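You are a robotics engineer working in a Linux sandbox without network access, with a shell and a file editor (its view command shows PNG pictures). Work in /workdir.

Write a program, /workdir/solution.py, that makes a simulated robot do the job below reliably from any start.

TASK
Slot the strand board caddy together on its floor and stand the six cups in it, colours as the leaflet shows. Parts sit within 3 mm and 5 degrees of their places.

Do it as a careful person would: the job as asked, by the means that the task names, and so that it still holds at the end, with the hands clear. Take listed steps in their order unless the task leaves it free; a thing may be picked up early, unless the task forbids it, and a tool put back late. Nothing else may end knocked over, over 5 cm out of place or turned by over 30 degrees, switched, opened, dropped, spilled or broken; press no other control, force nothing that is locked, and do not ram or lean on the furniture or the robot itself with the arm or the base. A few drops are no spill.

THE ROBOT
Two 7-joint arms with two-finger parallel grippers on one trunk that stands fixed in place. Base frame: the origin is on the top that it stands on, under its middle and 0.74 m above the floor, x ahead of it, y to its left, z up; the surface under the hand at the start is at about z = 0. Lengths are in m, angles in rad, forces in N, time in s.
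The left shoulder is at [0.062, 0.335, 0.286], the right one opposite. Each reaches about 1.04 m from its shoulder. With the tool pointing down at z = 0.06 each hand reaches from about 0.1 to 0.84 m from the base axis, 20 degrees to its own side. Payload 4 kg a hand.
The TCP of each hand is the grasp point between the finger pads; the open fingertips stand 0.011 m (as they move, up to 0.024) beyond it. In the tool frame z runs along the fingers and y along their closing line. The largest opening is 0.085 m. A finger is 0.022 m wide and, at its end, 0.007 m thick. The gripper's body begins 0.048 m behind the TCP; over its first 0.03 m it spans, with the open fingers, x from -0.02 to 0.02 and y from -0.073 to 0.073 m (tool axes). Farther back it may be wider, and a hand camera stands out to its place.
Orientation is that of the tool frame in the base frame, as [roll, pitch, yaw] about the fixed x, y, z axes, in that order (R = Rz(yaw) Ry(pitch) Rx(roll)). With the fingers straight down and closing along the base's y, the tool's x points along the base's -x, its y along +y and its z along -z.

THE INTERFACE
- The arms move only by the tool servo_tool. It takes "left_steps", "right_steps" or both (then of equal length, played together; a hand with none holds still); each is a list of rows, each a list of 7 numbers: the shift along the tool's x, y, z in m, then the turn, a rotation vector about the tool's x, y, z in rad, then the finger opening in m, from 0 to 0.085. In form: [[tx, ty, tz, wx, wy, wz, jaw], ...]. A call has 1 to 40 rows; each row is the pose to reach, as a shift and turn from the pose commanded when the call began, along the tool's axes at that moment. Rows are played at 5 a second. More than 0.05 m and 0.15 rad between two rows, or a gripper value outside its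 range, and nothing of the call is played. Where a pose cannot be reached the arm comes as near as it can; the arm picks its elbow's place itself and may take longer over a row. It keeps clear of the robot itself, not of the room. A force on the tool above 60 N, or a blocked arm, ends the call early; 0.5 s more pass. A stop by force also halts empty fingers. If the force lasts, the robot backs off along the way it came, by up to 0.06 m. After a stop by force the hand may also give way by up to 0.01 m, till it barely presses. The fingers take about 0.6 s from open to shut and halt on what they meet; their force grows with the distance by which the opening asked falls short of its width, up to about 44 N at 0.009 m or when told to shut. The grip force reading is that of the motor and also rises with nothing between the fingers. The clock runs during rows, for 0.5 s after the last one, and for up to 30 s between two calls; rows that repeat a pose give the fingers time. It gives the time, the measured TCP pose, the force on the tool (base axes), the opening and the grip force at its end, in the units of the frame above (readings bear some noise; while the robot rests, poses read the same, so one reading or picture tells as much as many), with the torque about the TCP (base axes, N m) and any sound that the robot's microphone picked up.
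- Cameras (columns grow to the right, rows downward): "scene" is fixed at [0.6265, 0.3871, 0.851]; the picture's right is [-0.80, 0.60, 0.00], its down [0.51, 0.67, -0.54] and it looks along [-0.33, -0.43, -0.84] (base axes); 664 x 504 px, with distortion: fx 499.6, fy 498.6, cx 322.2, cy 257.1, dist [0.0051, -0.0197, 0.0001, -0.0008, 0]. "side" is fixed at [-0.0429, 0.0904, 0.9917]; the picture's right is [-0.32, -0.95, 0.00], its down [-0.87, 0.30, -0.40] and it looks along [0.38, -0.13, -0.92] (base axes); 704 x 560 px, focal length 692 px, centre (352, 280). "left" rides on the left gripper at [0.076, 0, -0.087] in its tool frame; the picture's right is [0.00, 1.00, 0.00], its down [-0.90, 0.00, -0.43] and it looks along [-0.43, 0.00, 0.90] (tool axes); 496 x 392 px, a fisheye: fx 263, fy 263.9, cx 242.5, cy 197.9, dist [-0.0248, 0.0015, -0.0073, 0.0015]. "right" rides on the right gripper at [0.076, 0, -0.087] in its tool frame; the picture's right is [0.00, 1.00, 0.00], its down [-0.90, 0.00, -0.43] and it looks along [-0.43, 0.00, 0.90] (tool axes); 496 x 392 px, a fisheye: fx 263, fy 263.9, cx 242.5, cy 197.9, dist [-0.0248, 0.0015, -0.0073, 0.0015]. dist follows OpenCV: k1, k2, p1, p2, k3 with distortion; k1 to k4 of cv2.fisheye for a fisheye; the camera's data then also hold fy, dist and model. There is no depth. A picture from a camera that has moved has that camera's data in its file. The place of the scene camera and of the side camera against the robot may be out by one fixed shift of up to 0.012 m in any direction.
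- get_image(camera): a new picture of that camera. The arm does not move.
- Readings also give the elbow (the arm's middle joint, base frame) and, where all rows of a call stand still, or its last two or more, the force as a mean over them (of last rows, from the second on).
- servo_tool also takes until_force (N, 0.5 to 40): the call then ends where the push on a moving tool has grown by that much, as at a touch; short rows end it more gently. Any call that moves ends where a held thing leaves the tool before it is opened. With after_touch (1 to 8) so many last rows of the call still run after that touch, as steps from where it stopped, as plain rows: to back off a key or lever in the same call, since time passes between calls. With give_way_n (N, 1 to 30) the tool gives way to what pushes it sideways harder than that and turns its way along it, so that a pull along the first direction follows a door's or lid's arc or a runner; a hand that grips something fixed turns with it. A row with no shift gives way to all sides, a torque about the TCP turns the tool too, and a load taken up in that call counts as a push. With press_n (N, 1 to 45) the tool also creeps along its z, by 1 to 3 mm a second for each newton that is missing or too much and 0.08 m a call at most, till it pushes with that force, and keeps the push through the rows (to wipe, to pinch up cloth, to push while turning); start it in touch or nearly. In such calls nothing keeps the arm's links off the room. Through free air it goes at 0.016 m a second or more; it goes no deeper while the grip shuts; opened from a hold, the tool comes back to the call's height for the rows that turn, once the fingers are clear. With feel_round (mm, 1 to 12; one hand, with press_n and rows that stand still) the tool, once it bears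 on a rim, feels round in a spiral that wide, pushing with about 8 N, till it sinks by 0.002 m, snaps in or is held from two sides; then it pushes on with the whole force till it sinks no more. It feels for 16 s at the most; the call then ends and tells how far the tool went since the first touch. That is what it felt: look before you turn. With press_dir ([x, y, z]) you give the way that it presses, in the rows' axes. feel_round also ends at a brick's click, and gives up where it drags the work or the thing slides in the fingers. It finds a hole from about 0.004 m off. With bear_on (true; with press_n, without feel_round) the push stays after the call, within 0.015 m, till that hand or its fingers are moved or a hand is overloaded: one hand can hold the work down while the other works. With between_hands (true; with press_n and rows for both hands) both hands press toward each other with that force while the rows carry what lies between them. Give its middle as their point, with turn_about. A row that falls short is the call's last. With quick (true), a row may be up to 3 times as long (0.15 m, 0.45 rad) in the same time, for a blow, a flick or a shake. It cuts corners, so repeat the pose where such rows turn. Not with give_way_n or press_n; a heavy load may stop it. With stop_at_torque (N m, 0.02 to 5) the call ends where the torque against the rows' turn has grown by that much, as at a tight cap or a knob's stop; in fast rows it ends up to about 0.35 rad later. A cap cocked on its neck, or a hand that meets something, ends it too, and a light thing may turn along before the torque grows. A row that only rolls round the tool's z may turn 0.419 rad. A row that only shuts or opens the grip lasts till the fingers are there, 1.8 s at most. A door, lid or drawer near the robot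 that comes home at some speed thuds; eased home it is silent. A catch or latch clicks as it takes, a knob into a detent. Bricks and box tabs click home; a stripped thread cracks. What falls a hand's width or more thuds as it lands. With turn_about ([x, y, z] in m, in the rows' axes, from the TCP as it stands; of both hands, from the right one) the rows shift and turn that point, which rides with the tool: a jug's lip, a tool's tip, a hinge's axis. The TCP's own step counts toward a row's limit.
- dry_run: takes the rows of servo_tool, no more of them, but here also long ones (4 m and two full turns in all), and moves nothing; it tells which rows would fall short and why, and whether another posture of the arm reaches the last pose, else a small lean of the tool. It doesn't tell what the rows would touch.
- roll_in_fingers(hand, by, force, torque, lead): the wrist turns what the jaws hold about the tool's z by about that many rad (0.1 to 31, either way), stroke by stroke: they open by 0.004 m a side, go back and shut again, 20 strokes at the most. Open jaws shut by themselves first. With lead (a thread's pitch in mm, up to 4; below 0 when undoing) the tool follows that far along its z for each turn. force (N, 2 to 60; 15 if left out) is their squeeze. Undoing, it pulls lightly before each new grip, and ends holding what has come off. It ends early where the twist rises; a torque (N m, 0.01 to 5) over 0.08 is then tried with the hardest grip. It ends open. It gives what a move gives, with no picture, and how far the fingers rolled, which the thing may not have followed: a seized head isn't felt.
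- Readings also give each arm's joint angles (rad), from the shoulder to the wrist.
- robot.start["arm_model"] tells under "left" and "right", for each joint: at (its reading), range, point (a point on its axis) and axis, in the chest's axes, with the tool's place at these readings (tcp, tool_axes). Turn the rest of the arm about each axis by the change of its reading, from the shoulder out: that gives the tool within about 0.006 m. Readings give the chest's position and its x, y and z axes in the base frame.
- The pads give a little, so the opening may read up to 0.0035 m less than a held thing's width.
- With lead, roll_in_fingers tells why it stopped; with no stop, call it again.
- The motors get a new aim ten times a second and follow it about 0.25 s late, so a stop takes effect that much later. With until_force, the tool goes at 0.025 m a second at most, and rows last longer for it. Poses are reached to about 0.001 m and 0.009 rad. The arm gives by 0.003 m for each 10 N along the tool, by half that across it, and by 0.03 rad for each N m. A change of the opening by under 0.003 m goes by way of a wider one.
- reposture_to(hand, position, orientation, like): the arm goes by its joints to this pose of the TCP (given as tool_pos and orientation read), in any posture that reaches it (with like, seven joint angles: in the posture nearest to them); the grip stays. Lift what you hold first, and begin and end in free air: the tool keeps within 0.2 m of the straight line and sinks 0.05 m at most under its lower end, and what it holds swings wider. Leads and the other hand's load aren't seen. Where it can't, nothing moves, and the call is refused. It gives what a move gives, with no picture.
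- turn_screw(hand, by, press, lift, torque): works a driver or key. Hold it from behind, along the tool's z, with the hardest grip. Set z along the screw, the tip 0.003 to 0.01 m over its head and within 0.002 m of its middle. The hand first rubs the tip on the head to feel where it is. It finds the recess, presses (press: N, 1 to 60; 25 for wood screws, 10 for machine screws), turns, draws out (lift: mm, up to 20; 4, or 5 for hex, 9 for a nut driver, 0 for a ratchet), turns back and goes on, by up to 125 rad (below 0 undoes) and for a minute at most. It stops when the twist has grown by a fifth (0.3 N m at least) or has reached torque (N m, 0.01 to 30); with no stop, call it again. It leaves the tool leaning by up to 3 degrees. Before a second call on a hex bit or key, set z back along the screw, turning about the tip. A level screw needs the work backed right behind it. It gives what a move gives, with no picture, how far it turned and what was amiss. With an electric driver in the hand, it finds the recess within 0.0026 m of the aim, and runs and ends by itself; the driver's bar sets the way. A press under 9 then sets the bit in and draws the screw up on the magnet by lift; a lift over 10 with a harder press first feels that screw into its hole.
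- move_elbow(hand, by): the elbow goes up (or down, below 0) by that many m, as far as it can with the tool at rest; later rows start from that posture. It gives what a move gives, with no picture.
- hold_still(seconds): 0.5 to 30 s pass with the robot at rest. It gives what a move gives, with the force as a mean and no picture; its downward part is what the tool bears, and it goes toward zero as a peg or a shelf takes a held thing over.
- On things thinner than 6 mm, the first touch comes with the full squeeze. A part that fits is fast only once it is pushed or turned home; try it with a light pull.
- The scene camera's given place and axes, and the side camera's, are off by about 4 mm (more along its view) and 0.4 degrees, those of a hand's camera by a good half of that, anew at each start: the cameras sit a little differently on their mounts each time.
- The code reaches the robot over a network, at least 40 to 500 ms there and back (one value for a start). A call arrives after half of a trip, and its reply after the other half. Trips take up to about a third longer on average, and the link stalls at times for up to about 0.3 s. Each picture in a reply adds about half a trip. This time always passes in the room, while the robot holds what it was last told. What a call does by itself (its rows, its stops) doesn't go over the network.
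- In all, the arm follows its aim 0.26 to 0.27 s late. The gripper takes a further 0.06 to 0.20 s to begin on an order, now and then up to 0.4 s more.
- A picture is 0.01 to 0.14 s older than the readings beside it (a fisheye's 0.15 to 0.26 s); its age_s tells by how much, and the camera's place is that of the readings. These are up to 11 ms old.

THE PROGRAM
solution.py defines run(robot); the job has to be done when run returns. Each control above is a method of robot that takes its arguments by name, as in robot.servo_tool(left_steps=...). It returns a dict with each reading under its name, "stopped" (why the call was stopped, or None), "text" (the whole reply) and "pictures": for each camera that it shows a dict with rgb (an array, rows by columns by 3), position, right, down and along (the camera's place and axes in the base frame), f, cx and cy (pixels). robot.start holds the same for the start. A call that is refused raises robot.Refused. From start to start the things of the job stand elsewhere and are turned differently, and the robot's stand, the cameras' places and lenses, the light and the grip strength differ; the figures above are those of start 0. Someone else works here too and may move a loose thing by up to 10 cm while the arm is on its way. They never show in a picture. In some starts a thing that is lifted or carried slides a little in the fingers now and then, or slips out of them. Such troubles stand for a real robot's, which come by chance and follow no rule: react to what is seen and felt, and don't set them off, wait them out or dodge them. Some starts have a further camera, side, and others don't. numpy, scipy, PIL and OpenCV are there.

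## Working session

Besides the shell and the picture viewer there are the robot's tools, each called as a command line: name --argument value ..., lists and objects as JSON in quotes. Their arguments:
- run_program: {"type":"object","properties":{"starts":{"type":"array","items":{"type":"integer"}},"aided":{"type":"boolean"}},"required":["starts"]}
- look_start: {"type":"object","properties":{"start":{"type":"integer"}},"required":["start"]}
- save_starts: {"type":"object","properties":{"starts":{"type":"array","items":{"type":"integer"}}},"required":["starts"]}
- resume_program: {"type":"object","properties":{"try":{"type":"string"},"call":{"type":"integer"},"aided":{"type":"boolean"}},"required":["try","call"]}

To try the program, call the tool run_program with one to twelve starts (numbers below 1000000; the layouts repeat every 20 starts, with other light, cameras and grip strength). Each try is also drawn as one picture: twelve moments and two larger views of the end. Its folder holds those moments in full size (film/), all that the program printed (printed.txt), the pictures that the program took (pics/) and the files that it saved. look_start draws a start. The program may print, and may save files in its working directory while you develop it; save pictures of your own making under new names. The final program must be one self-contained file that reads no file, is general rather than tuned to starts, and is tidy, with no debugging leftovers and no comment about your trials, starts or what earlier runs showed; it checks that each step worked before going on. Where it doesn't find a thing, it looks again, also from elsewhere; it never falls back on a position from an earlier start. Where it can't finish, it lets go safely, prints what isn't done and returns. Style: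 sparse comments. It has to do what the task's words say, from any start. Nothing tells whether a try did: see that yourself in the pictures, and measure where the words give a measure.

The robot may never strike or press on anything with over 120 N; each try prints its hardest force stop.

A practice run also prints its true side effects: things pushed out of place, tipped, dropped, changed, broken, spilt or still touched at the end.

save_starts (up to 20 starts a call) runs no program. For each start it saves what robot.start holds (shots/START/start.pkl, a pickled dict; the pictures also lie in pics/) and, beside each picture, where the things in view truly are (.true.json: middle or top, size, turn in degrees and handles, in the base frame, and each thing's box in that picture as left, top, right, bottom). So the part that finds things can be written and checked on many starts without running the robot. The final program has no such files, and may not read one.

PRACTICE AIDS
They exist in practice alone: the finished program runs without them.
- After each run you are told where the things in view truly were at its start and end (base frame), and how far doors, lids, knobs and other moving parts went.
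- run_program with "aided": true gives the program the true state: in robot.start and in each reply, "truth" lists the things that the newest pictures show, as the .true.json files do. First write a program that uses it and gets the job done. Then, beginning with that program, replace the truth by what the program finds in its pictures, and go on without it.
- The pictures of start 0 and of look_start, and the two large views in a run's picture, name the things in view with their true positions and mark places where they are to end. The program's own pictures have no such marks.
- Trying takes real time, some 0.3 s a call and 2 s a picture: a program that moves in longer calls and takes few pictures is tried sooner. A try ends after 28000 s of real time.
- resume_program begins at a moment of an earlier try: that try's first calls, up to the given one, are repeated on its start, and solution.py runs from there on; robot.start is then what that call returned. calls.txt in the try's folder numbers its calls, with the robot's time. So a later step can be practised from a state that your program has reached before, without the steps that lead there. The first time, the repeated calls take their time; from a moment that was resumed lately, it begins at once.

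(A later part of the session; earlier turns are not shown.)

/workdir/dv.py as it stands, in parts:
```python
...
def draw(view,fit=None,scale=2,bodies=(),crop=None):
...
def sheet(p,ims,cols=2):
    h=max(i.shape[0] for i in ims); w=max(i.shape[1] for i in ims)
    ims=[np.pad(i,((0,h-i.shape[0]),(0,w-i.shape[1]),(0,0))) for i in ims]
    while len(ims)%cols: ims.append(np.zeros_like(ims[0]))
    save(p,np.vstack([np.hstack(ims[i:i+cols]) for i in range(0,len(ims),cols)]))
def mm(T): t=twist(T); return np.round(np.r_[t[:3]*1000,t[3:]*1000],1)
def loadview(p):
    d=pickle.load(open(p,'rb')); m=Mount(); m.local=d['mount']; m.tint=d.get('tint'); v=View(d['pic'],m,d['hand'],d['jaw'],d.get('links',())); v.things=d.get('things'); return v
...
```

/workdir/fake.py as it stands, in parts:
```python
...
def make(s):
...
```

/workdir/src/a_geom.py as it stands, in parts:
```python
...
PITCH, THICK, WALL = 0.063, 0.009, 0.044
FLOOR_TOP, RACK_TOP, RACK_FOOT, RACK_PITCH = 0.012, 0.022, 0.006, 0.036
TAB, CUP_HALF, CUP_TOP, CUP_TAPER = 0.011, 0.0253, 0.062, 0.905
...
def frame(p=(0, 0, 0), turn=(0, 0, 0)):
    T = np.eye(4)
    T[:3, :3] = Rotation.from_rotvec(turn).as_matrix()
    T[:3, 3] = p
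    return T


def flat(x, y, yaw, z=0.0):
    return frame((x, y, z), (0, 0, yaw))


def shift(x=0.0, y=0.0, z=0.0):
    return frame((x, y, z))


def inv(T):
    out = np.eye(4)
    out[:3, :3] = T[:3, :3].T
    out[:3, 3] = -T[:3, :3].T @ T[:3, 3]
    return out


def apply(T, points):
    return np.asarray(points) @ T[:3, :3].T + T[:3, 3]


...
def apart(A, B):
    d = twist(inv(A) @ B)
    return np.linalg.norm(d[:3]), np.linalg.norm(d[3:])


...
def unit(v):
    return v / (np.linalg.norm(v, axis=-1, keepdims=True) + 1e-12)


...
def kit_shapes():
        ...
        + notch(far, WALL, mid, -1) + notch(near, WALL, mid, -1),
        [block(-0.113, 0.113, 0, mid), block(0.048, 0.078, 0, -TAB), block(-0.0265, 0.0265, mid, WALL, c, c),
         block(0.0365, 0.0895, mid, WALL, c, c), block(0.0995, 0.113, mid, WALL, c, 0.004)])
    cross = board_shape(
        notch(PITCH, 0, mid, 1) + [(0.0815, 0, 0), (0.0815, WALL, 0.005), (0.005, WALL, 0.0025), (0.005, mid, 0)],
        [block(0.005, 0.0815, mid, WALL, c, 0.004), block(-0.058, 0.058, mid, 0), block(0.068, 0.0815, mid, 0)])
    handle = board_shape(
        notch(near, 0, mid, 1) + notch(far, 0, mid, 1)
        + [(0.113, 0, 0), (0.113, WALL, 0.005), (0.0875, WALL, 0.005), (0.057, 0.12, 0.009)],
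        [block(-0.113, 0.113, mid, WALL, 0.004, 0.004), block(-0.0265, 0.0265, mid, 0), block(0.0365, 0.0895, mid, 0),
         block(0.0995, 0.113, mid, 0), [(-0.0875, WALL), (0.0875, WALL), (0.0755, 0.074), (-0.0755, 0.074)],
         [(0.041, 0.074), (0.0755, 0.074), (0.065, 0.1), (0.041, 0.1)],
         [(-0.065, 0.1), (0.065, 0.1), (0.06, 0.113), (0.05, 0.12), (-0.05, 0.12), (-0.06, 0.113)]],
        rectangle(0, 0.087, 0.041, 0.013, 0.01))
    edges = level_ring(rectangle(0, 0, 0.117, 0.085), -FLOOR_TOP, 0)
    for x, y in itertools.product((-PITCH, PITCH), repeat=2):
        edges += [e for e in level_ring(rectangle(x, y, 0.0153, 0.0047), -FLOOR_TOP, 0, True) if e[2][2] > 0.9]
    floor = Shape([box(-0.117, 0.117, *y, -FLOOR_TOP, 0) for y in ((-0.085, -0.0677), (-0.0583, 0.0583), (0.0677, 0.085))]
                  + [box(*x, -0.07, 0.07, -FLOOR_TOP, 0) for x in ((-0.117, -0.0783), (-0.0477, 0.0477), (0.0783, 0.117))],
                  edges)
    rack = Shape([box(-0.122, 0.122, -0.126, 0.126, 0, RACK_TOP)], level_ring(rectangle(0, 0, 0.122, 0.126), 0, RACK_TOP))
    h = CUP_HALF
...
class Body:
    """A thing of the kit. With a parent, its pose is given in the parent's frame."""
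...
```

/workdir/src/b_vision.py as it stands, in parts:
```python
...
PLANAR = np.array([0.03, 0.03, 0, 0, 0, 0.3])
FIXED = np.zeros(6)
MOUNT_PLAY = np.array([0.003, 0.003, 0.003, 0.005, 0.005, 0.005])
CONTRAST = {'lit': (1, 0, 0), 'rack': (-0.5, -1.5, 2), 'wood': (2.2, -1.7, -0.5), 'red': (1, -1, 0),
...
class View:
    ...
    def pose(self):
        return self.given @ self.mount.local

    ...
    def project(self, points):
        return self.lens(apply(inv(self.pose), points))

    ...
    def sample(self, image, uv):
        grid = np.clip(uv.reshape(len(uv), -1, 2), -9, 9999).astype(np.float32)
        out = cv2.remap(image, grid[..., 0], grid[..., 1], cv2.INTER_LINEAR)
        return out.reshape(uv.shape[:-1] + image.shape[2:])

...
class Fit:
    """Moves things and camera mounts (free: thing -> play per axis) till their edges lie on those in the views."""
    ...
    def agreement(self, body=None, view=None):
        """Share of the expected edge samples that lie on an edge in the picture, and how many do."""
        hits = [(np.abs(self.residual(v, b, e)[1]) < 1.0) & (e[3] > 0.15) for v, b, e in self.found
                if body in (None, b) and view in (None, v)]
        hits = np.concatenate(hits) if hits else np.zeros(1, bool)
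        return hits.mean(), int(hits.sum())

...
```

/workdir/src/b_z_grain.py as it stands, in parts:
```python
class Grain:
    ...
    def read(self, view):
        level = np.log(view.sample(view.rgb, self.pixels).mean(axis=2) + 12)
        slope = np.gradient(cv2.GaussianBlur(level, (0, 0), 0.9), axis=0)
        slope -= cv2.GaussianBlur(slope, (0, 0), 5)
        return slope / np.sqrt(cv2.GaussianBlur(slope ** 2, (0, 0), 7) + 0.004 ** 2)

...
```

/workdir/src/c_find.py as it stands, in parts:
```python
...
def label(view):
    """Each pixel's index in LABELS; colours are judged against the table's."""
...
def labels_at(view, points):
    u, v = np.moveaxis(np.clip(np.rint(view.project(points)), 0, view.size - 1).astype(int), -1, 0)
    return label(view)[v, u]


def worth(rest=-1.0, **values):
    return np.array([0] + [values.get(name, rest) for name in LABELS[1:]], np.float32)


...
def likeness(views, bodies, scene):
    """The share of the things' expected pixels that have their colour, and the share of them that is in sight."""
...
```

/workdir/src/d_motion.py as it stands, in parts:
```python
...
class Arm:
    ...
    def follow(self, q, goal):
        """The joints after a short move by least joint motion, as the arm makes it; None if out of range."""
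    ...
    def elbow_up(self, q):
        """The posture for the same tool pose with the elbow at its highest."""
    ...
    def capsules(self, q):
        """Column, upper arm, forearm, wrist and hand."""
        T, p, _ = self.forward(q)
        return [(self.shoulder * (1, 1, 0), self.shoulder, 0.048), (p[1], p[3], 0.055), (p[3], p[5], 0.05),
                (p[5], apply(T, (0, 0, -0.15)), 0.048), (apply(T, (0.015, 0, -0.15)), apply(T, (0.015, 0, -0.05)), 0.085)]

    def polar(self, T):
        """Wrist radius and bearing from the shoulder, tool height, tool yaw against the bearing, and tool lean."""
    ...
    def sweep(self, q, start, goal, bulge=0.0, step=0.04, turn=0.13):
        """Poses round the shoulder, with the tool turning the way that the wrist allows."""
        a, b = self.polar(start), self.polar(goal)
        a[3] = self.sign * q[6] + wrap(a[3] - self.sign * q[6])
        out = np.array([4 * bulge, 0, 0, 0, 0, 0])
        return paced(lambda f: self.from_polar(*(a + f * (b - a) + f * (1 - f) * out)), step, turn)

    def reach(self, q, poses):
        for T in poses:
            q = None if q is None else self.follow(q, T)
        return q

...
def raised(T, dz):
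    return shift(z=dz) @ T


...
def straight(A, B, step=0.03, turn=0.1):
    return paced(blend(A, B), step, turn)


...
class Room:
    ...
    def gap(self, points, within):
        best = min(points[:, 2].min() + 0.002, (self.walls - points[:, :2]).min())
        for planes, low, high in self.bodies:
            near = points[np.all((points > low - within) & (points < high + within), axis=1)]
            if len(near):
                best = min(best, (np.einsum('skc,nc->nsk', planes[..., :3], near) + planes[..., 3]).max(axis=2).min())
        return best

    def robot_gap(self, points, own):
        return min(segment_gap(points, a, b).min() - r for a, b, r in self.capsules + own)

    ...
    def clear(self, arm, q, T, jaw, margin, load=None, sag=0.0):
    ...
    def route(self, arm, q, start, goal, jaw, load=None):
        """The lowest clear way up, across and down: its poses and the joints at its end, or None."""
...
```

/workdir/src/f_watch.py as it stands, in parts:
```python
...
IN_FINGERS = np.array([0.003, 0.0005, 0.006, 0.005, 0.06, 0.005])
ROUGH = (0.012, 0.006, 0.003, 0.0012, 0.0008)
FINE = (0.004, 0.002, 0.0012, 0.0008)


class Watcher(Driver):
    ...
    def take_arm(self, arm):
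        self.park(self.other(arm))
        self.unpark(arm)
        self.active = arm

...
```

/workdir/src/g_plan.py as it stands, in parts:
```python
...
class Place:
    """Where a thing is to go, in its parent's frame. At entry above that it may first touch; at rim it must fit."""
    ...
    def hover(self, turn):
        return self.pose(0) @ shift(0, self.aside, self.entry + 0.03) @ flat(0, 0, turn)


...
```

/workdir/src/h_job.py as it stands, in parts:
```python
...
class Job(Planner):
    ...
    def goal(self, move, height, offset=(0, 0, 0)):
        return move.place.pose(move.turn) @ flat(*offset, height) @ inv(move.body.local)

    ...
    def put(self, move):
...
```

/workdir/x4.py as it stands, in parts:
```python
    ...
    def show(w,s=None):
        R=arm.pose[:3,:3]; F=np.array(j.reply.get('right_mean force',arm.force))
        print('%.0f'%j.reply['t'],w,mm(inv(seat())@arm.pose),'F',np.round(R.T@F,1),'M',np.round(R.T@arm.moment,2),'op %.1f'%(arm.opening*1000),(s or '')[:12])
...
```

```bash
cd /workdir && cat > t31.py <<'E'
exec(open('fake.py').read())
job=make(6); d=_pk.load(open('runs/015_start6/view017.pkl','rb'))
B=[Body(k,T,colour=c) for k,c,T in d['things']]; job.things=B; job.floor=B[1]
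L,R=job.arms; job.take_arm(R)
body=min((b for b in B if b.kind=='side'),key=lambda b:apart(b.pose,d['hand'])[0])
T=raised(d['hand'],0.075)
for g in [R.ready]:
    q=R.reach(R.ready_joints,R.sweep(R.ready_joints,R.ready,T)); q=R.elbow_up(q)
R.pose=d['hand']; body.put(body.pose,R); R.pose=R.aim=T; R.joints=q; R.held=body
place=Place(job.floor,shift(0,-PITCH,0),TAB); goal=place.hover(np.pi)@inv(body.local)
print(R.polar(T).round(2),R.polar(goal).round(2),q.round(2),R.limits.round(2).T)
load=apply(body.local,body.shape.skin)
for planning in (False,True):
    room=job.room(R,[],planning); w=room.route(R,q,T,goal,0.009,load); print(planning,w and (len(w[0]),w[1].round(2)))
    for bulge in (0,0.1,-0.1):
      for rise in (0,0.1,0.22):
        over=[raised(X,max(0,max(T[2,3],goal[2,3])+rise-X[2,3])) for X in (T,goal)]
        p=q; bad=None
        for leg,poses in enumerate([straight(T,over[0]),R.sweep(q,*over,bulge,0.03,0.11),straight(over[1],goal)]):
          for i,X in enumerate(poses):
            p2=R.follow(p,X)
            if p2 is None: bad=(leg,i,len(poses),'range',p.round(2)); break
            p=p2
            if not room.clear(R,p,X,0.009,(-0.002,0.013,0.001)[leg],load,0.012*(leg==1)):
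                pts=apply(X,load); bad=(leg,i,len(poses),'links ok' if room.clear(R,p,X,0.009,0.001) else 'links',round(room.gap(pts,0.02),3),round(room.robot_gap(pts,R.capsules(p)[:2]),3)); break
          if bad: break
        print('  ',bulge,rise,bad)
E
OMP_NUM_THREADS=1 python3 t31.py 2>&1 | cut -c1-220
```

```text
^^^[0.35 1.24 0.13 0.47 0.01 0.52] [ 0.32  1.41  0.09 -2.8  -0.    0.52] [ 1.27  0.46  0.05  2.13 -1.25  0.27  1.65] [[-3.05 -2.2  -3.05  0.03 -3.05 -2.04 -3.05]
 [ 3.05  2.2   3.05  2.53  3.05  2.04  3.05]]
False (50, array([ 1.92,  0.6 ,  0.7 ,  2.27, -0.16,  0.86, -2.48]))
   0 0 (1, 9, 30, 'links ok', np.float64(-0.001), np.float64(0.166))
   0 0.1 (1, 21, 30, 'links', np.float64(0.183), np.float64(0.163))
   0 0.22 None
   0.1 0 (1, 7, 30, 'links ok', np.float64(0.016), np.float64(0.197))
   0.1 0.1 (1, 14, 30, 'links', np.float64(0.183), np.float64(0.221))
   0.1 0.22 (2, 8, 11, 'links', np.float64(0.077), np.float64(0.059))
   -0.1 0 (1, 18, 30, 'range', array([ 2.19,  0.46,  1.13,  2.49, -2.86, -0.3 ,  1.58]))
   -0.1 0.1 (1, 12, 30, 'range', array([ 2.89,  0.06,  1.69,  2.3 ,  0.58,  0.51, -1.18]))
   -0.1 0.22 None
True (50, array([ 1.92,  0.6 ,  0.7 ,  2.27, -0.16,  0.86, -2.48]))
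   0 0 (1, 9, 30, 'links ok', np.float64(-0.001), np.float64(0.166))
   0 0.1 (1, 20, 30, 'links', np.float64(0.183), np.float64(0.167))
   0 0.22 None
   0.1 0 (1, 7, 30, 'links ok', np.float64(0.016), np.float64(0.197))
   0.1 0.1 (1, 13, 30, 'links', np.float64(0.183), np.float64(0.218))
   0.1 0.22 (2, 7, 11, 'links', np.float64(0.105), np.float64(0.059))
   -0.1 0 (1, 10, 30, 'links', np.float64(0.042), np.float64(0.15))
   -0.1 0.1 (1, 11, 30, 'links', np.float64(0.183), np.float64(0.171))
   -0.1 0.22 (2, 4, 11, 'links', np.float64(0.187), np.float64(0.058))
```

```bash
cd /workdir && cat > src/c_z_fallen.py <<'E'


# ---------------------------------------------------------------- finding what has fallen

ANY_WAY = np.array([0.01, 0.01, 0.01, 0.15, 0.15, 0.15])


def distance_to(body, points):
    """How far the points lie outside a thing; below 0 inside it."""
    local, planes = apply(inv(body.pose), points), body.shape.planes
    return (np.einsum('skc,nc->nsk', planes[..., :3], local) + planes[..., 3]).max(axis=2).min(axis=1)


class Relief:
    """Depths of the wood that two views, side by side, both show."""
    FOCAL, HALF, NEAREST, RANGE = 330.0, 250, 24, 112

    def __init__(self, views, spot):
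        self.view, eyes = views[0], [view.pose[:3, 3] for view in views]
        across, sight = unit(eyes[1] - eyes[0]), spot - np.mean(eyes, axis=0)
        along = unit(sight - across * (sight @ across))
        self.axes, self.eye = np.c_[across, np.cross(along, across), along], eyes[0]
        spare = self.NEAREST + self.RANGE
        u, v = np.meshgrid(np.arange(-self.HALF - spare, self.HALF), np.arange(-self.HALF, self.HALF))
        rays = np.dstack([u + 30, v, np.full(u.shape, self.FOCAL)]) @ self.axes.T / self.FOCAL
        pictures = [np.uint8(view.sample(view.rgb, view.project(eye + rays))) for view, eye in zip(views, eyes)]
        matcher = cv2.StereoSGBM_create(self.NEAREST, self.RANGE, 5, P1=400, P2=2400, disp12MaxDiff=1, preFilterCap=31,
                                        uniquenessRatio=12, speckleWindowSize=120, speckleRange=1, mode=cv2.STEREO_SGBM_MODE_HH)
        parallax, rays = matcher.compute(*pictures)[:, spare:] / 16, rays[:, spare:]
        depth = self.FOCAL * np.linalg.norm(eyes[1] - eyes[0]) / np.maximum(parallax, 1)
        points = self.eye + rays * depth[..., None]
        wood = np.all([np.isin(labels_at(view, points), (3, 4)) for view in views], axis=0)
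        good = wood & (parallax > self.NEAREST) & (np.abs(points[..., 2] - 0.07) < 0.075)
        self.depth, self.points = np.where(good, depth, 0), points[good]

    def sees_past(self, points):
        """Whether the sight goes on beyond these points."""
        local = (points - self.eye) @ self.axes
        u, v = np.moveaxis(np.int32(local[..., :2] / np.maximum(local[..., 2:], 0.01) * self.FOCAL + (self.HALF - 29.5, self.HALF + 0.5)), -1, 0)
        beyond = np.pad(self.depth, 1)[np.clip(v + 1, 0, 2 * self.HALF + 1), np.clip(u + 1, 0, 2 * self.HALF + 1)] > local[..., 2] + 0.003
        labels = labels_at(self.view, points)
        return beyond | (labels == 1) | ((labels == 2) & (points[..., 2] > RACK_TOP))


def stray_points(reliefs, scene, spot):
    """Wood that no known thing accounts for."""
    points = np.vstack([relief.points for relief in reliefs])
    points = points[np.unique((points / 0.002).round(), axis=0, return_index=True)[1]]
    points = points[(points[:, 2] > 0.003) & (np.linalg.norm(points[:, :2] - spot[:2], axis=1) < 0.3)]
    for body in scene:
        points = points[distance_to(body, points) > (0.03 if body.kind == 'leaflet' else 0.003)]
    return points


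def plane_guesses(points, eye):
    """Frames whose x-z plane may be the middle plane of a board among these points."""
    chance, rest = np.random.default_rng(0), points
    for _ in range(3):
        if len(rest) < 50:
            return
        a, b, c = rest[chance.integers(len(rest), size=(3, 500))]
        normals, few = unit(np.cross(b - a, c - a)), rest[::len(rest) // 1500 + 1]
        best = (np.abs(few @ normals.T - (a * normals).sum(axis=1)) < 0.0015).sum(axis=0).argmax()
        face = rest[np.abs((rest - a[best]) @ normals[best]) < 0.002]
        middle = np.median(face, axis=0)
        axes = np.linalg.svd(face - face.mean(axis=0), full_matrices=False)[2]
        out = axes[2] * np.sign((eye - middle) @ axes[2])
        T = frame(middle - out * ((middle - face.mean(axis=0)) @ out + THICK / 2))
        T[:3, :3] = np.c_[axes[0], out, np.cross(axes[0], out)]
        yield T
        yield T @ frame(turn=(np.pi / 2, 0, 0))
        rest = rest[np.abs((rest - a[best]) @ normals[best]) > 0.003]
    a, b = points[chance.integers(len(points), size=(2, 300))]
    off = np.linalg.norm(np.cross(points[::len(points) // 800 + 1, None] - a, unit(b - a)), axis=2)
    best = ((off < 0.005).sum(axis=0) * (np.linalg.norm(b - a, axis=1) > 0.04)).argmax()
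    strip = points[np.linalg.norm(np.cross(points - a[best], unit(b - a)[best]), axis=1) < 0.007]
    way = np.linalg.svd(strip - strip.mean(axis=0), full_matrices=False)[2][0]
    for roll in np.arange(-0.75, 0.76, 0.25):
        yield flat(*strip.mean(axis=0)[:2], np.arctan2(way[1], way[0]), strip[:, 2].mean()) @ frame(turn=(0, -np.arcsin(way[2]), 0)) @ frame(turn=(roll, 0, 0))


def match_outline(body, plane, points, reliefs):
    """The best pose of a board within a plane, and its score."""
    cell, reach = 0.002, 115
    marks = cell * np.arange(-reach, reach + 1)
    x, z = np.meshgrid(marks, marks)
    faces = [apply(plane, np.dstack([x, 0 * x + y, z])) for y in (-0.003, 0.003)]
    past = np.mean([relief.sees_past(face) for relief in reliefs for face in faces], axis=0)
    local = apply(inv(plane), points)
    at = np.int32(local[(np.abs(local[:, 1]) < 0.0065) & (np.abs(local).max(axis=1) < cell * reach)][:, ::2] / cell + reach + 0.5)
    image = np.zeros(x.shape, np.float32)
    image[at[:, 1], at[:, 0]] = 1
    image -= 1.5 * past + 0.05 + (np.maximum(*faces)[..., 2] < 0)
    middle = shift(z=np.mean([body.shape.corners[:, 2].min(), body.shape.corners[:, 2].max()]))
    x, z = x[50:-50, 50:-50], z[50:-50, 50:-50]
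    inside = distance_to(Body(body.kind, inv(middle)), np.c_[x.ravel(), 0 * x.ravel(), z.ravel()]) < 0.0005
    outline, best = np.float32(inside.reshape(x.shape)), (-np.inf, None)
    for angle in np.arange(0, 360, 3):
        turned = cv2.warpAffine(outline, cv2.getRotationMatrix2D((reach - 50, reach - 50), float(angle), 1), outline.shape)
        _, score, _, (column, row) = cv2.minMaxLoc(cv2.filter2D(image, -1, turned, borderType=cv2.BORDER_REPLICATE))
        if score > best[0]:
            best = score, plane @ frame((marks[column], 0, marks[row]), (0, np.radians(angle), 0)) @ inv(middle)
    return best


def find_board(body, pairs, scene, spot):
    """Set a board to where it lies in these pairs of views; gives how sure that is, from 0 to 2."""
    views, reliefs = [view for pair in pairs for view in pair], [Relief(pair, spot) for pair in pairs]
    points = stray_points(reliefs, scene, spot)
    if len(points) < 150:
        return 0
    guesses = [match_outline(body, T, points, reliefs) for T in plane_guesses(points, np.mean([r.eye for r in reliefs], axis=0))]
    found = []
    for score, body.local in sorted(guesses, key=lambda guess: -guess[0])[:4]:
        fit = Fit(views, [body], scene, {body: ANY_WAY}, ROUGH[1:])
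        share = np.mean(np.abs(distance_to(body, points)) < 0.0025)
        LOG('say', '   guess %.0f' % score, 'ag %.2f %d' % fit.agreement(), 'share %.2f' % share, mm(body.local), mm(inv(fit.origin[body]) @ body.local))
        found.append((fit.agreement()[0] + share, body.local))
    score, body.local = max(found, key=lambda guess: guess[0])
    return score


def silhouette(view, body):
    mask = np.zeros(view.rgb.shape[:2], np.uint8)
    corners = apply(body.pose, body.shape.corners)
    points = np.vstack([corners[:, None] * f + corners * (1 - f) for f in (0.25, 0.5)]).reshape(-1, 3)
    return cv2.fillConvexPoly(mask, cv2.convexHull(np.int32(view.project(points) + 0.5)), 1)


def find_cup(body, pairs, scene, spot):
    """Set a cup to where it lies in these pairs of views; gives how sure that is, from 0 to 2."""
    views, images = [view for pair in pairs for view in pair], []
    for view in views:
        image = worth(-0.4, table=-1, **{body.colour: 1})[label(view)]
        for other in scene:
            if other.colour in (body.colour, 'paper'):
                image[(cv2.dilate(silhouette(view, other), np.ones((5, 5))) > 0) & (image > 0)] = 0
        images.append(image)
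    marks = np.arange(-0.28, 0.28, 0.005)
    grid = np.stack(np.meshgrid(spot[0] + marks, spot[1] + marks, np.arange(0.025, 0.12, 0.007)), axis=-1)
    votes = sum(view.sample(cv2.blur(image, (31, 31)), view.project(grid)) for view, image in zip(views, images))
    centre, middle = grid[np.unravel_index(votes.argmax(), votes.shape)], shift(z=CUP_TOP / 2)

    def cover(T):
        body.local = T @ inv(middle)
        return sum(cv2.sumElems(image * silhouette(view, body))[0] for view, image in zip(views, images))

    def climb(T):
        best = cover(T)
        for size in (0.008, 0.004, 0.004, 0.002):
            for step in size * np.vstack([np.eye(6), -np.eye(6)]) * (1, 1, 1, 30, 30, 30):
                while (score := cover(nudged := shift(*step[:3]) @ T @ frame(turn=step[3:]))) > best:
                    best, T = score, nudged
        return best, T
    turns = [frame(centre, turn) for turn in itertools.product((-0.5, 0, 0.5), (-0.5, 0, 0.5), (-0.5, 0, 0.5))]
    block = max((climb(T) for T in sorted(turns, key=cover)[-3:]), key=lambda guess: guess[0])[1]
    found = []
    for turn in np.pi / 2 * np.array([(0, 0, 0), (1, 0, 0), (-1, 0, 0), (0, 1, 0), (0, -1, 0), (2, 0, 0)]):
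        body.local = climb(block @ frame(turn=turn))[1] @ inv(middle)
        fit = Fit(views, [body], scene, {body: ANY_WAY}, ROUGH[1:])
        sunk = min(0, apply(body.local, body.shape.corners)[:, 2].min() + 0.004)
        LOG('say', '   guess', 'ag %.2f %d' % fit.agreement(), 'cover %.0f' % cover(body.local @ middle), 'sunk %.1f' % (sunk * 1000), mm(body.local @ middle)[:3], body.local[:3, 2].round(2))
        found.append((fit.agreement()[0] + likeness(views, [body], scene)[0] + 20 * sunk, body.local))
    score, body.local = max(found, key=lambda guess: guess[0])
    return score
E
python3 - <<'E'
p='/workdir/src/f_watch.py'; s=open(p).read()
t="""ROUGH = (0.012, 0.006, 0.003, 0.0012, 0.0008)
FINE = (0.004, 0.002, 0.0012, 0.0008)
"""
s=s.replace(t,''); open(p,'w').write(s)
p='/workdir/src/b_vision.py'; s=open(p).read()
s=s.replace("FIXED = np.zeros(6)\n",t); open(p,'w').write(s)
E
grep -n FIXED src/*.py; cat > t32.py <<'E'
exec(open('dv.py').read())
V='-v' in sys.argv
def LOG(w,*a):
    if V: print(*a)
ims=[]
for f in sorted(g for a in sys.argv[2:] if a!='-v' for g in glob.glob('runs/%s*/drop*.pkl'%a)):
    d=pickle.load(open(f,'rb'))
    if (d['kind']=='cup')!=(sys.argv[1]=='cup'): continue
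    vs=[loadview(f.rsplit('/',1)[0]+'/view%03d.pkl'%i) for i in d['views']]
    scene=[Body(k,T,colour=c) for k,c,T in vs[0].things]
    body=Body(d['kind'],np.eye(4),colour=d['colour']); spot=d['spot']*(1,1,0)+(0,0,0.03); t=time.time()
    score=(find_cup if d['kind']=='cup' else find_board)(body,[vs[i:i+2] for i in range(0,len(vs)-1,2)],scene,spot)
    c=apply(body.pose,(body.shape.corners.max(0)+body.shape.corners.min(0))/2)
    tr=min(d['truth'],key=lambda t:np.linalg.norm(np.array(t['centre'])-c))
    print(f[9:],len(vs),'%.2f'%score,tr['name'],'err',np.round(1000*(c-tr['centre']),1),'tilt %.0f'%np.degrees(np.arccos(body.pose[2,2])),tr['tilt'],'from spot %.0f'%(1000*np.linalg.norm((c-spot)[:2])),'%.0fs'%(time.time()-t))
    u=vs[2].project(c).astype(int); h=110 if d['kind']!='cup' else 55; u=np.clip(u,h,vs[2].size-h)
    fit=Fit(vs[2:3],[body],scene,{},(0.0008,)); ims.append(draw(vs[2],fit,2,crop=(u[0]-h,u[1]-h,u[0]+h,u[1]+h)))
sheet('v/a.png',ims,4 if sys.argv[1]!='cup' else 7)
E
OMP_NUM_THREADS=1 python3 t32.py board 015 -v 2>&1 | sed 's/  */ /g' | cut -c1-150
```

```text
 guess 1998 ag 0.95 466 share 0.51 [ 235.4 -127.4 16.2 45.4 2201. 2198.6] [ -0.9 -1. -0.4 -56.1 -8.2 -1.4]
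 guess 913 ag 0.59 107 share 0.32 [ 212.8 -126.1 15.1 41.6 2253.2 2129.6] [ 0.6 -4.5 2.6 128.4 47.3 44.7]
 guess 575 ag 0.45 72 share 0.13 [ 227.6 -135. 10.3 -100.9 2257.3 2152.2] [ 0.6 -1.3 -2.6 43.3 38. -61.6]
 guess -2 ag 0.62 227 share 0.41 [ 234.5 -122. 22. 137. 2379.4 1973.3] [ 1.1 -9.3 -1.9 -633.4 44.1 2.5]
start0/drop012.pkl 6 1.46 caddy side err [ 0.1 -0.9 -0.8] tilt 90 90 from spot 50 37s
 guess 1487 ag 0.95 1441 share 0.47 [ 291.3 142. 25.2 119.4 128.4 -1741.6] [ 0.1 -0.9 -2.4 -13.5 1.6 -0.2]
 guess 1477 ag 0.95 1440 share 0.47 [ 291.3 142. 25.2 122.4 -113.9 1393.2] [-0.1 0.8 -3.7 20.9 19.5 10.7]
 guess 1411 ag 0.95 1440 share 0.47 [ 291.3 142. 25.2 122.4 -113.9 1393.2] [ 0.2 -1.8 -4. -105.2 -1.6 -15.2]
 guess 684 ag 0.95 1439 share 0.47 [ 291.2 142. 25.2 122.6 -113.7 1393.2] [ -0.1 -9.6 -4.6 -228.9 20.7 8.2]
start1/drop018.pkl 6 1.43 caddy side err [ 0.1 0.5 -0.5] tilt 9 9 from spot 19 35s
 guess 1465 ag 0.94 1337 share 0.58 [ 275.1 51.8 26.3 1046.2 -1433.5 -1439.3] [-0.4 -0.5 0.4 37.4 3. 33.5]
 guess -85 ag 0.00 0 share 0.00 [ 229.6 259.6 283.6 1946.8 -1653.3 732.1] [0. 0. 0. 0. 0. 0.]
start2/drop024.pkl 6 1.52 cross board err [ 0.2 -0.4 -0.7] tilt 90 90 from spot 61 9s
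 guess 1497 ag 0.98 1280 share 0.48 [ 233.7 -44.7 31.5 1358.9 979.5 1542.5] [ -1.8 -1.7 0.3 -21.7 24.8 5.2]
 guess 826 ag 0.98 1280 share 0.48 [ 233.7 -44.7 31.5 1358.8 979.5 1542.5] [-0.8 1.9 -0.9 42.1 -1.5 84. ]
 guess 227 ag 0.98 1284 share 0.48 [ 233.7 -44.7 31.5 -899.2 1247.9 -965.6] [ 0.6 -18.6 9.5 -683.2 58.7 -21.8]
 guess 153 ag 0.34 40 share 0.04 [ 469.9 -181.2 9.6 1459.2 -585.5 -522.4] [ 3.2 -1.7 -0.2 -19.9 14.9 53.8]
start3/drop030.pkl 6 1.46 cross board err [-0.4 0.8 -0.1] tilt 84 84 from spot 91 39s
 guess 4055 ag 0.88 2344 share 0.73 [ 271.4 92.8 26.1 886.1 1214.8 1567.1] [-0.9 -0. 0.5 -7.5 -4.6 -0.3]
 guess 1180 ag 0.88 2345 share 0.73 [ 271.4 92.8 26.1 886.2 1214.8 1567.1] [ 1.8 3.4 0.8 -17.9 -6.3 0.2]
 guess 1066 ag 0.88 2349 share 0.73 [ 271.4 92.8 26.1 886.4 1214.9 1567. ] [ -1.8 -12.2 -3.3 -238. 82.7 -66.6]
 guess -232 ag 0.00 0 share 0.00 [ 183.8 348.1 305.5 2026.7 -1724.6 1057.5] [0. 0. 0. 0. 0. 0.]
start4/drop036.pkl 6 1.61 handle board err [ 0.8 -0.5 0. ] tilt 76 76 from spot 82 39s
 guess -18 ag 0.17 17 share 0.04 [ 367.5 20.7 12.8 1529.6 944.7 920.8] [ -3.5 2.2 1.1 17. 47.9 -29.1]
 guess -85 ag 0.00 0 share 0.00 [ 372.2 423.6 191.4 -589.6 -429.3 -1553.4] [0. 0. 0. 0. 0. 0.]
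start5/drop042.pkl 6 0.21 caddy side err [-14.3 4.4 -19.2] tilt 98 0 from spot 223 7s
 guess 4064 ag 0.86 2549 share 0.78 [ 268.6 107.5 26. 1134.5 1302.9 1315.5] [-0. 0. 1.5 -4.2 7.1 -2.5]
 guess 1563 ag 0.86 2546 share 0.78 [ 268.6 107.5 26. 1134.6 1303. 1315.5] [ 0.5 -7.6 0.3 -49.4 0.4 -44.7]
 guess 879 ag 0.86 2547 share 0.78 [ 268.6 107.5 26. 1134.6 1303. 1315.5] [-0.9 4.1 2.1 -5.1 8. -3.5]
 guess -232 ag 0.00 0 share 0.00 [ 325.9 359.8 169.6 1735.8 -1785.3 718. ] [0. 0. 0. 0. 0. 0.]
start7/drop054.pkl 6 1.64 handle board err [-0. -0.2 -0.5] tilt 89 90 from spot 57 40s
```

View /workdir/v/a.png

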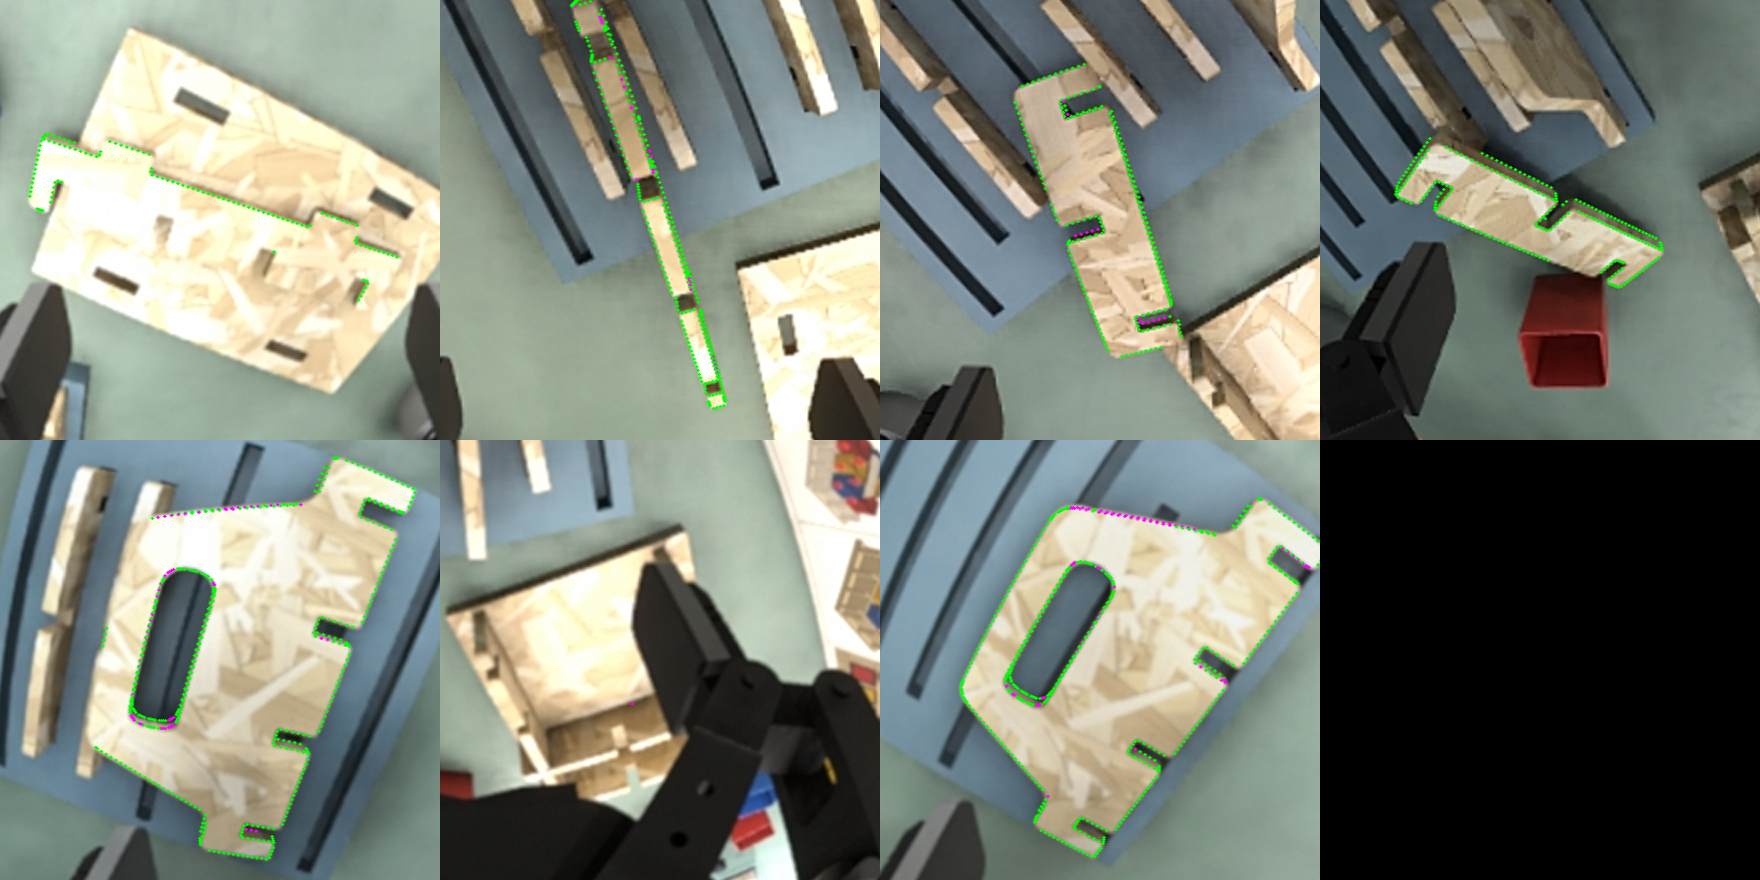

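```bash
cd /workdir && python3 - <<'E'
p='/workdir/src/c_z_fallen.py'; s=open(p).read()
s=s.replace("""        if len(rest) < 50:
            return
        a, b, c = rest[chance.integers(len(rest), size=(3, 500))]
""","""        if len(rest) < 50:
            break
        a, b, c = rest[np.array([chance.choice(len(rest), 3, replace=False) for _ in range(500)]).T]
""")
a=s.index("def match_outline("); b=s.index("def find_board(")
s=s[:a]+'''def match_outlines(body, planes, points, reliefs):
    """For each plane, the score and the best pose of a board within it."""
    cell, size, angles = 0.002, 240, np.radians(np.arange(0, 360, 3))
    marks = cell * (np.arange(size) - size // 2)
    x, z = np.meshgrid(marks, marks)
    middle = shift(z=np.mean([body.shape.corners[:, 2].min(), body.shape.corners[:, 2].max()]))
    inside = distance_to(Body(body.kind, inv(middle)), np.c_[x.ravel(), 0 * x.ravel(), z.ravel()]) < 0.0005
    turned = [cv2.warpAffine(np.float32(inside.reshape(x.shape)), cv2.getRotationMatrix2D((size // 2,) * 2, np.degrees(a), 1), x.shape)
              for a in angles]
    spectra = np.conj(np.fft.rfft2(np.fft.ifftshift(turned, axes=(1, 2))))
    for plane in planes:
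        faces = [apply(plane, np.dstack([x, 0 * x + y, z])) for y in (-0.003, 0.003)]
        local = apply(inv(plane), points)
        at = np.int32(local[(np.abs(local[:, 1]) < 0.0065) & (np.abs(local).max(axis=1) < marks[-1])][:, ::2] / cell + size // 2 + 0.5)
        image = np.zeros(x.shape, np.float32)
        image[at[:, 1], at[:, 0]] = 1
        image -= 1.5 * np.mean([relief.sees_past(face) for relief in reliefs for face in faces], axis=0)
        image -= 0.05 + (np.maximum(*faces)[..., 2] < 0)
        scores = np.fft.irfft2(spectra * np.fft.rfft2(image))
        turn, row, column = np.unravel_index(scores.argmax(), scores.shape)
        yield scores.max(), plane @ frame((marks[column], 0, marks[row]), (0, angles[turn], 0)) @ inv(middle)


'''+s[b:]
s=s.replace("guesses = [match_outline(body, T, points, reliefs) for T in plane_guesses(points, np.mean([r.eye for r in reliefs], axis=0))]","guesses = match_outlines(body, plane_guesses(points, np.mean([relief.eye for relief in reliefs], axis=0)), points, reliefs)")
open(p,'w').write(s)
E
cat > t33.py <<'E'
exec(open('dv.py').read())
def LOG(*a): pass
ims=[]
for f in ['runs/015_start7/drop054.pkl','runs/015_start4/drop036.pkl','runs/015_start2/drop024.pkl']:
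    d=pickle.load(open(f,'rb'))
    vs=[loadview(f.rsplit('/',1)[0]+'/view%03d.pkl'%i) for i in d['views']]
    scene=[Body(k,T,colour=c) for k,c,T in vs[0].things]
    body=Body(d['kind'],np.eye(4)); spot=d['spot']*(1,1,0)+(0,0,0.03)
    find_board(body,[vs[i:i+2] for i in range(0,len(vs)-1,2)],scene,spot)
    fit=Fit(vs,[body],scene,{body:ANY_WAY},(0.003,0.002))
    L=[];R=[]
    for v,b,e in fit.found:
        top=np.sign(body.pose[2,1]); m=(e[0][:,1]*top>0.004)&(e[3]>0.3)
        for p,uv,ac in zip(e[0][m],e[1][m],e[2][m]):
            J=np.array([(v.project(apply(body.pose,p+1e-4*a))-v.project(apply(body.pose,p)))@ac/1e-4 for a in np.eye(3)[[0,2]]])
            i=np.argmin(np.linalg.norm(body.shape.samples[:,0]-p,axis=1)); t=body.shape.samples[i,1][[0,2]]; n=np.array([t[1],-t[0]]); n*=np.sign(n@J)
            L.append((abs(p[0]),p[2],n[0]*np.sign(p[0]),n[1])); R.append((uv-v.project(apply(body.pose,p)))@ac/(n@J))
    L=np.array(L); R=np.array(R)*1000
    key=np.c_[(L[:,0]/0.02).round(),(L[:,1]/0.02).round(),(L[:,2:]*2).round()]; o=[]
    for k in np.unique(key,axis=0):
        m=(key==k).all(1)
        if m.sum()>9 and abs(np.median(R[m]))>0.35: o.append('(%.0f,%.0f n%.1f,%.1f):%.1f'%(*L[m,:2].mean(0)*1000,*L[m,2:].mean(0),np.median(R[m])))
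    print(d['kind'],'all %.2f'%np.median(R),' '.join(o))
E
OMP_NUM_THREADS=1 python3 t33.py; OMP_NUM_THREADS=1 python3 t32.py board 015 2>&1 | sed 's/  */ /g' | cut -c1-150
```

```text
handle all 0.20 (5,100 n0.0,-1.0):0.4 (27,6 n1.0,0.0):0.5 (26,16 n1.0,0.0):0.4 (20,100 n0.0,-1.0):0.5 (36,6 n-1.0,0.0):0.4 (41,84 n-1.0,0.1):-0.5 (40,93 n-1.0,-0.2):-0.5 (38,97 n-0.7,-0.7):0.4 (34,99 n-0.2,-1.0):0.5 (66,99 n0.9,0.4):0.7 (55,118 n0.6,0.8):0.4 (59,113 n0.9,0.5):0.6 (89,6 n1.0,0.0):0.4 (90,16 n1.0,0.0):0.4 (82,59 n0.9,0.4):0.6 (73,79 n0.9,0.4):0.6 (99,16 n-1.0,0.0):0.4
handle all 0.25 (5,100 n0.0,-1.0):0.4 (26,16 n1.0,0.0):0.5 (20,100 n0.0,-1.0):0.4 (36,6 n-1.0,0.0):0.4 (36,16 n-1.0,0.0):0.4 (41,84 n-1.0,0.1):-0.6 (38,77 n-0.7,0.7):0.7 (38,97 n-0.7,-0.7):1.0 (34,99 n-0.2,-1.0):0.6 (65,99 n0.9,0.4):0.8 (55,118 n0.6,0.8):0.7 (60,113 n0.9,0.5):0.8 (82,59 n0.9,0.4):0.7 (73,79 n0.9,0.4):0.8 (99,16 n-1.0,0.0):0.4
cross all -0.05 
start0/drop012.pkl 6 1.46 caddy side err [ 0.1 -0.9 -0.8] tilt 90 90 from spot 50 8s
start1/drop018.pkl 6 1.43 caddy side err [ 0.1 0.5 -0.5] tilt 9 9 from spot 19 8s
start2/drop024.pkl 6 1.52 cross board err [ 0.2 -0.4 -0.7] tilt 90 90 from spot 61 7s
start3/drop030.pkl 6 1.46 cross board err [-0.4 0.8 -0.1] tilt 84 84 from spot 91 6s
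start4/drop036.pkl 6 1.61 handle board err [ 0.7 -0.5 0. ] tilt 76 76 from spot 82 8s
start5/drop042.pkl 6 1.54 cross board err [-0.2 0.7 -0.2] tilt 0 0 from spot 42 8s
start7/drop054.pkl 6 1.64 handle board err [-0. -0.2 -0.5] tilt 89 90 from spot 57 9s
```

```bash
cd /workdir && sed -i 's/(0.0875, WALL, 0.005), (0.057, 0.12, 0.009)/(0.088, WALL, 0.005), (0.0576, 0.12, 0.009)/; s/rectangle(0, 0.087, 0.041, 0.013, 0.01)/rectangle(0, 0.087, 0.0415, 0.0128, 0.0115)/' src/a_geom.py && OMP_NUM_THREADS=1 python3 t32.py cup 015 2>&1 | sed 's/  */ /g' | cut -c1-150
```

```text
start0/drop020.pkl 6 1.86 blue parts cup err [ 0.3 -0.9 -1.2] tilt 15 16 from spot 48 5s
start0/drop028.pkl 6 1.92 red parts cup err [ 0.4 -0.6 0.8] tilt 1 0 from spot 9 4s
start1/drop026.pkl 6 1.88 blue parts cup err [-0.3 0.2 -0. ] tilt 1 0 from spot 8 4s
start1/drop034.pkl 6 1.88 red parts cup err [0.3 0.3 0.8] tilt 1 0 from spot 73 4s
start2/drop032.pkl 6 1.90 blue parts cup err [-0.3 0.4 0.5] tilt 0 0 from spot 70 4s
start2/drop040.pkl 6 1.88 blue parts cup err [-0.5 -0.1 0.7] tilt 88 89 from spot 73 4s
start3/drop038.pkl 6 1.91 blue parts cup err [-1. 0.5 0.1] tilt 0 0 from spot 56 4s
start3/drop046.pkl 6 1.91 yellow parts cup err [-0.9 0.1 -0.3] tilt 0 0 from spot 7 4s
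start4/drop044.pkl 6 1.81 yellow parts cup err [-0.4 0. -0.8] tilt 87 89 from spot 111 4s
start4/drop052.pkl 6 1.79 red parts cup err [-31.4 14.4 39.4] tilt 75 0 from spot 343 3s
start5/drop050.pkl 6 1.96 blue parts cup err [0.4 0.4 0.3] tilt 0 0 from spot 91 4s
start5/drop058.pkl 6 1.62 red parts cup err [0.1 0.2 0.8] tilt 1 0 from spot 22 6s
start7/drop062.pkl 6 1.71 red parts cup err [-0. -1.3 0.1] tilt 1 0 from spot 43 5s
start7/drop070.pkl 6 1.90 yellow parts cup err [ 0.2 -0.2 1.2] tilt 32 31 from spot 68 4s
```

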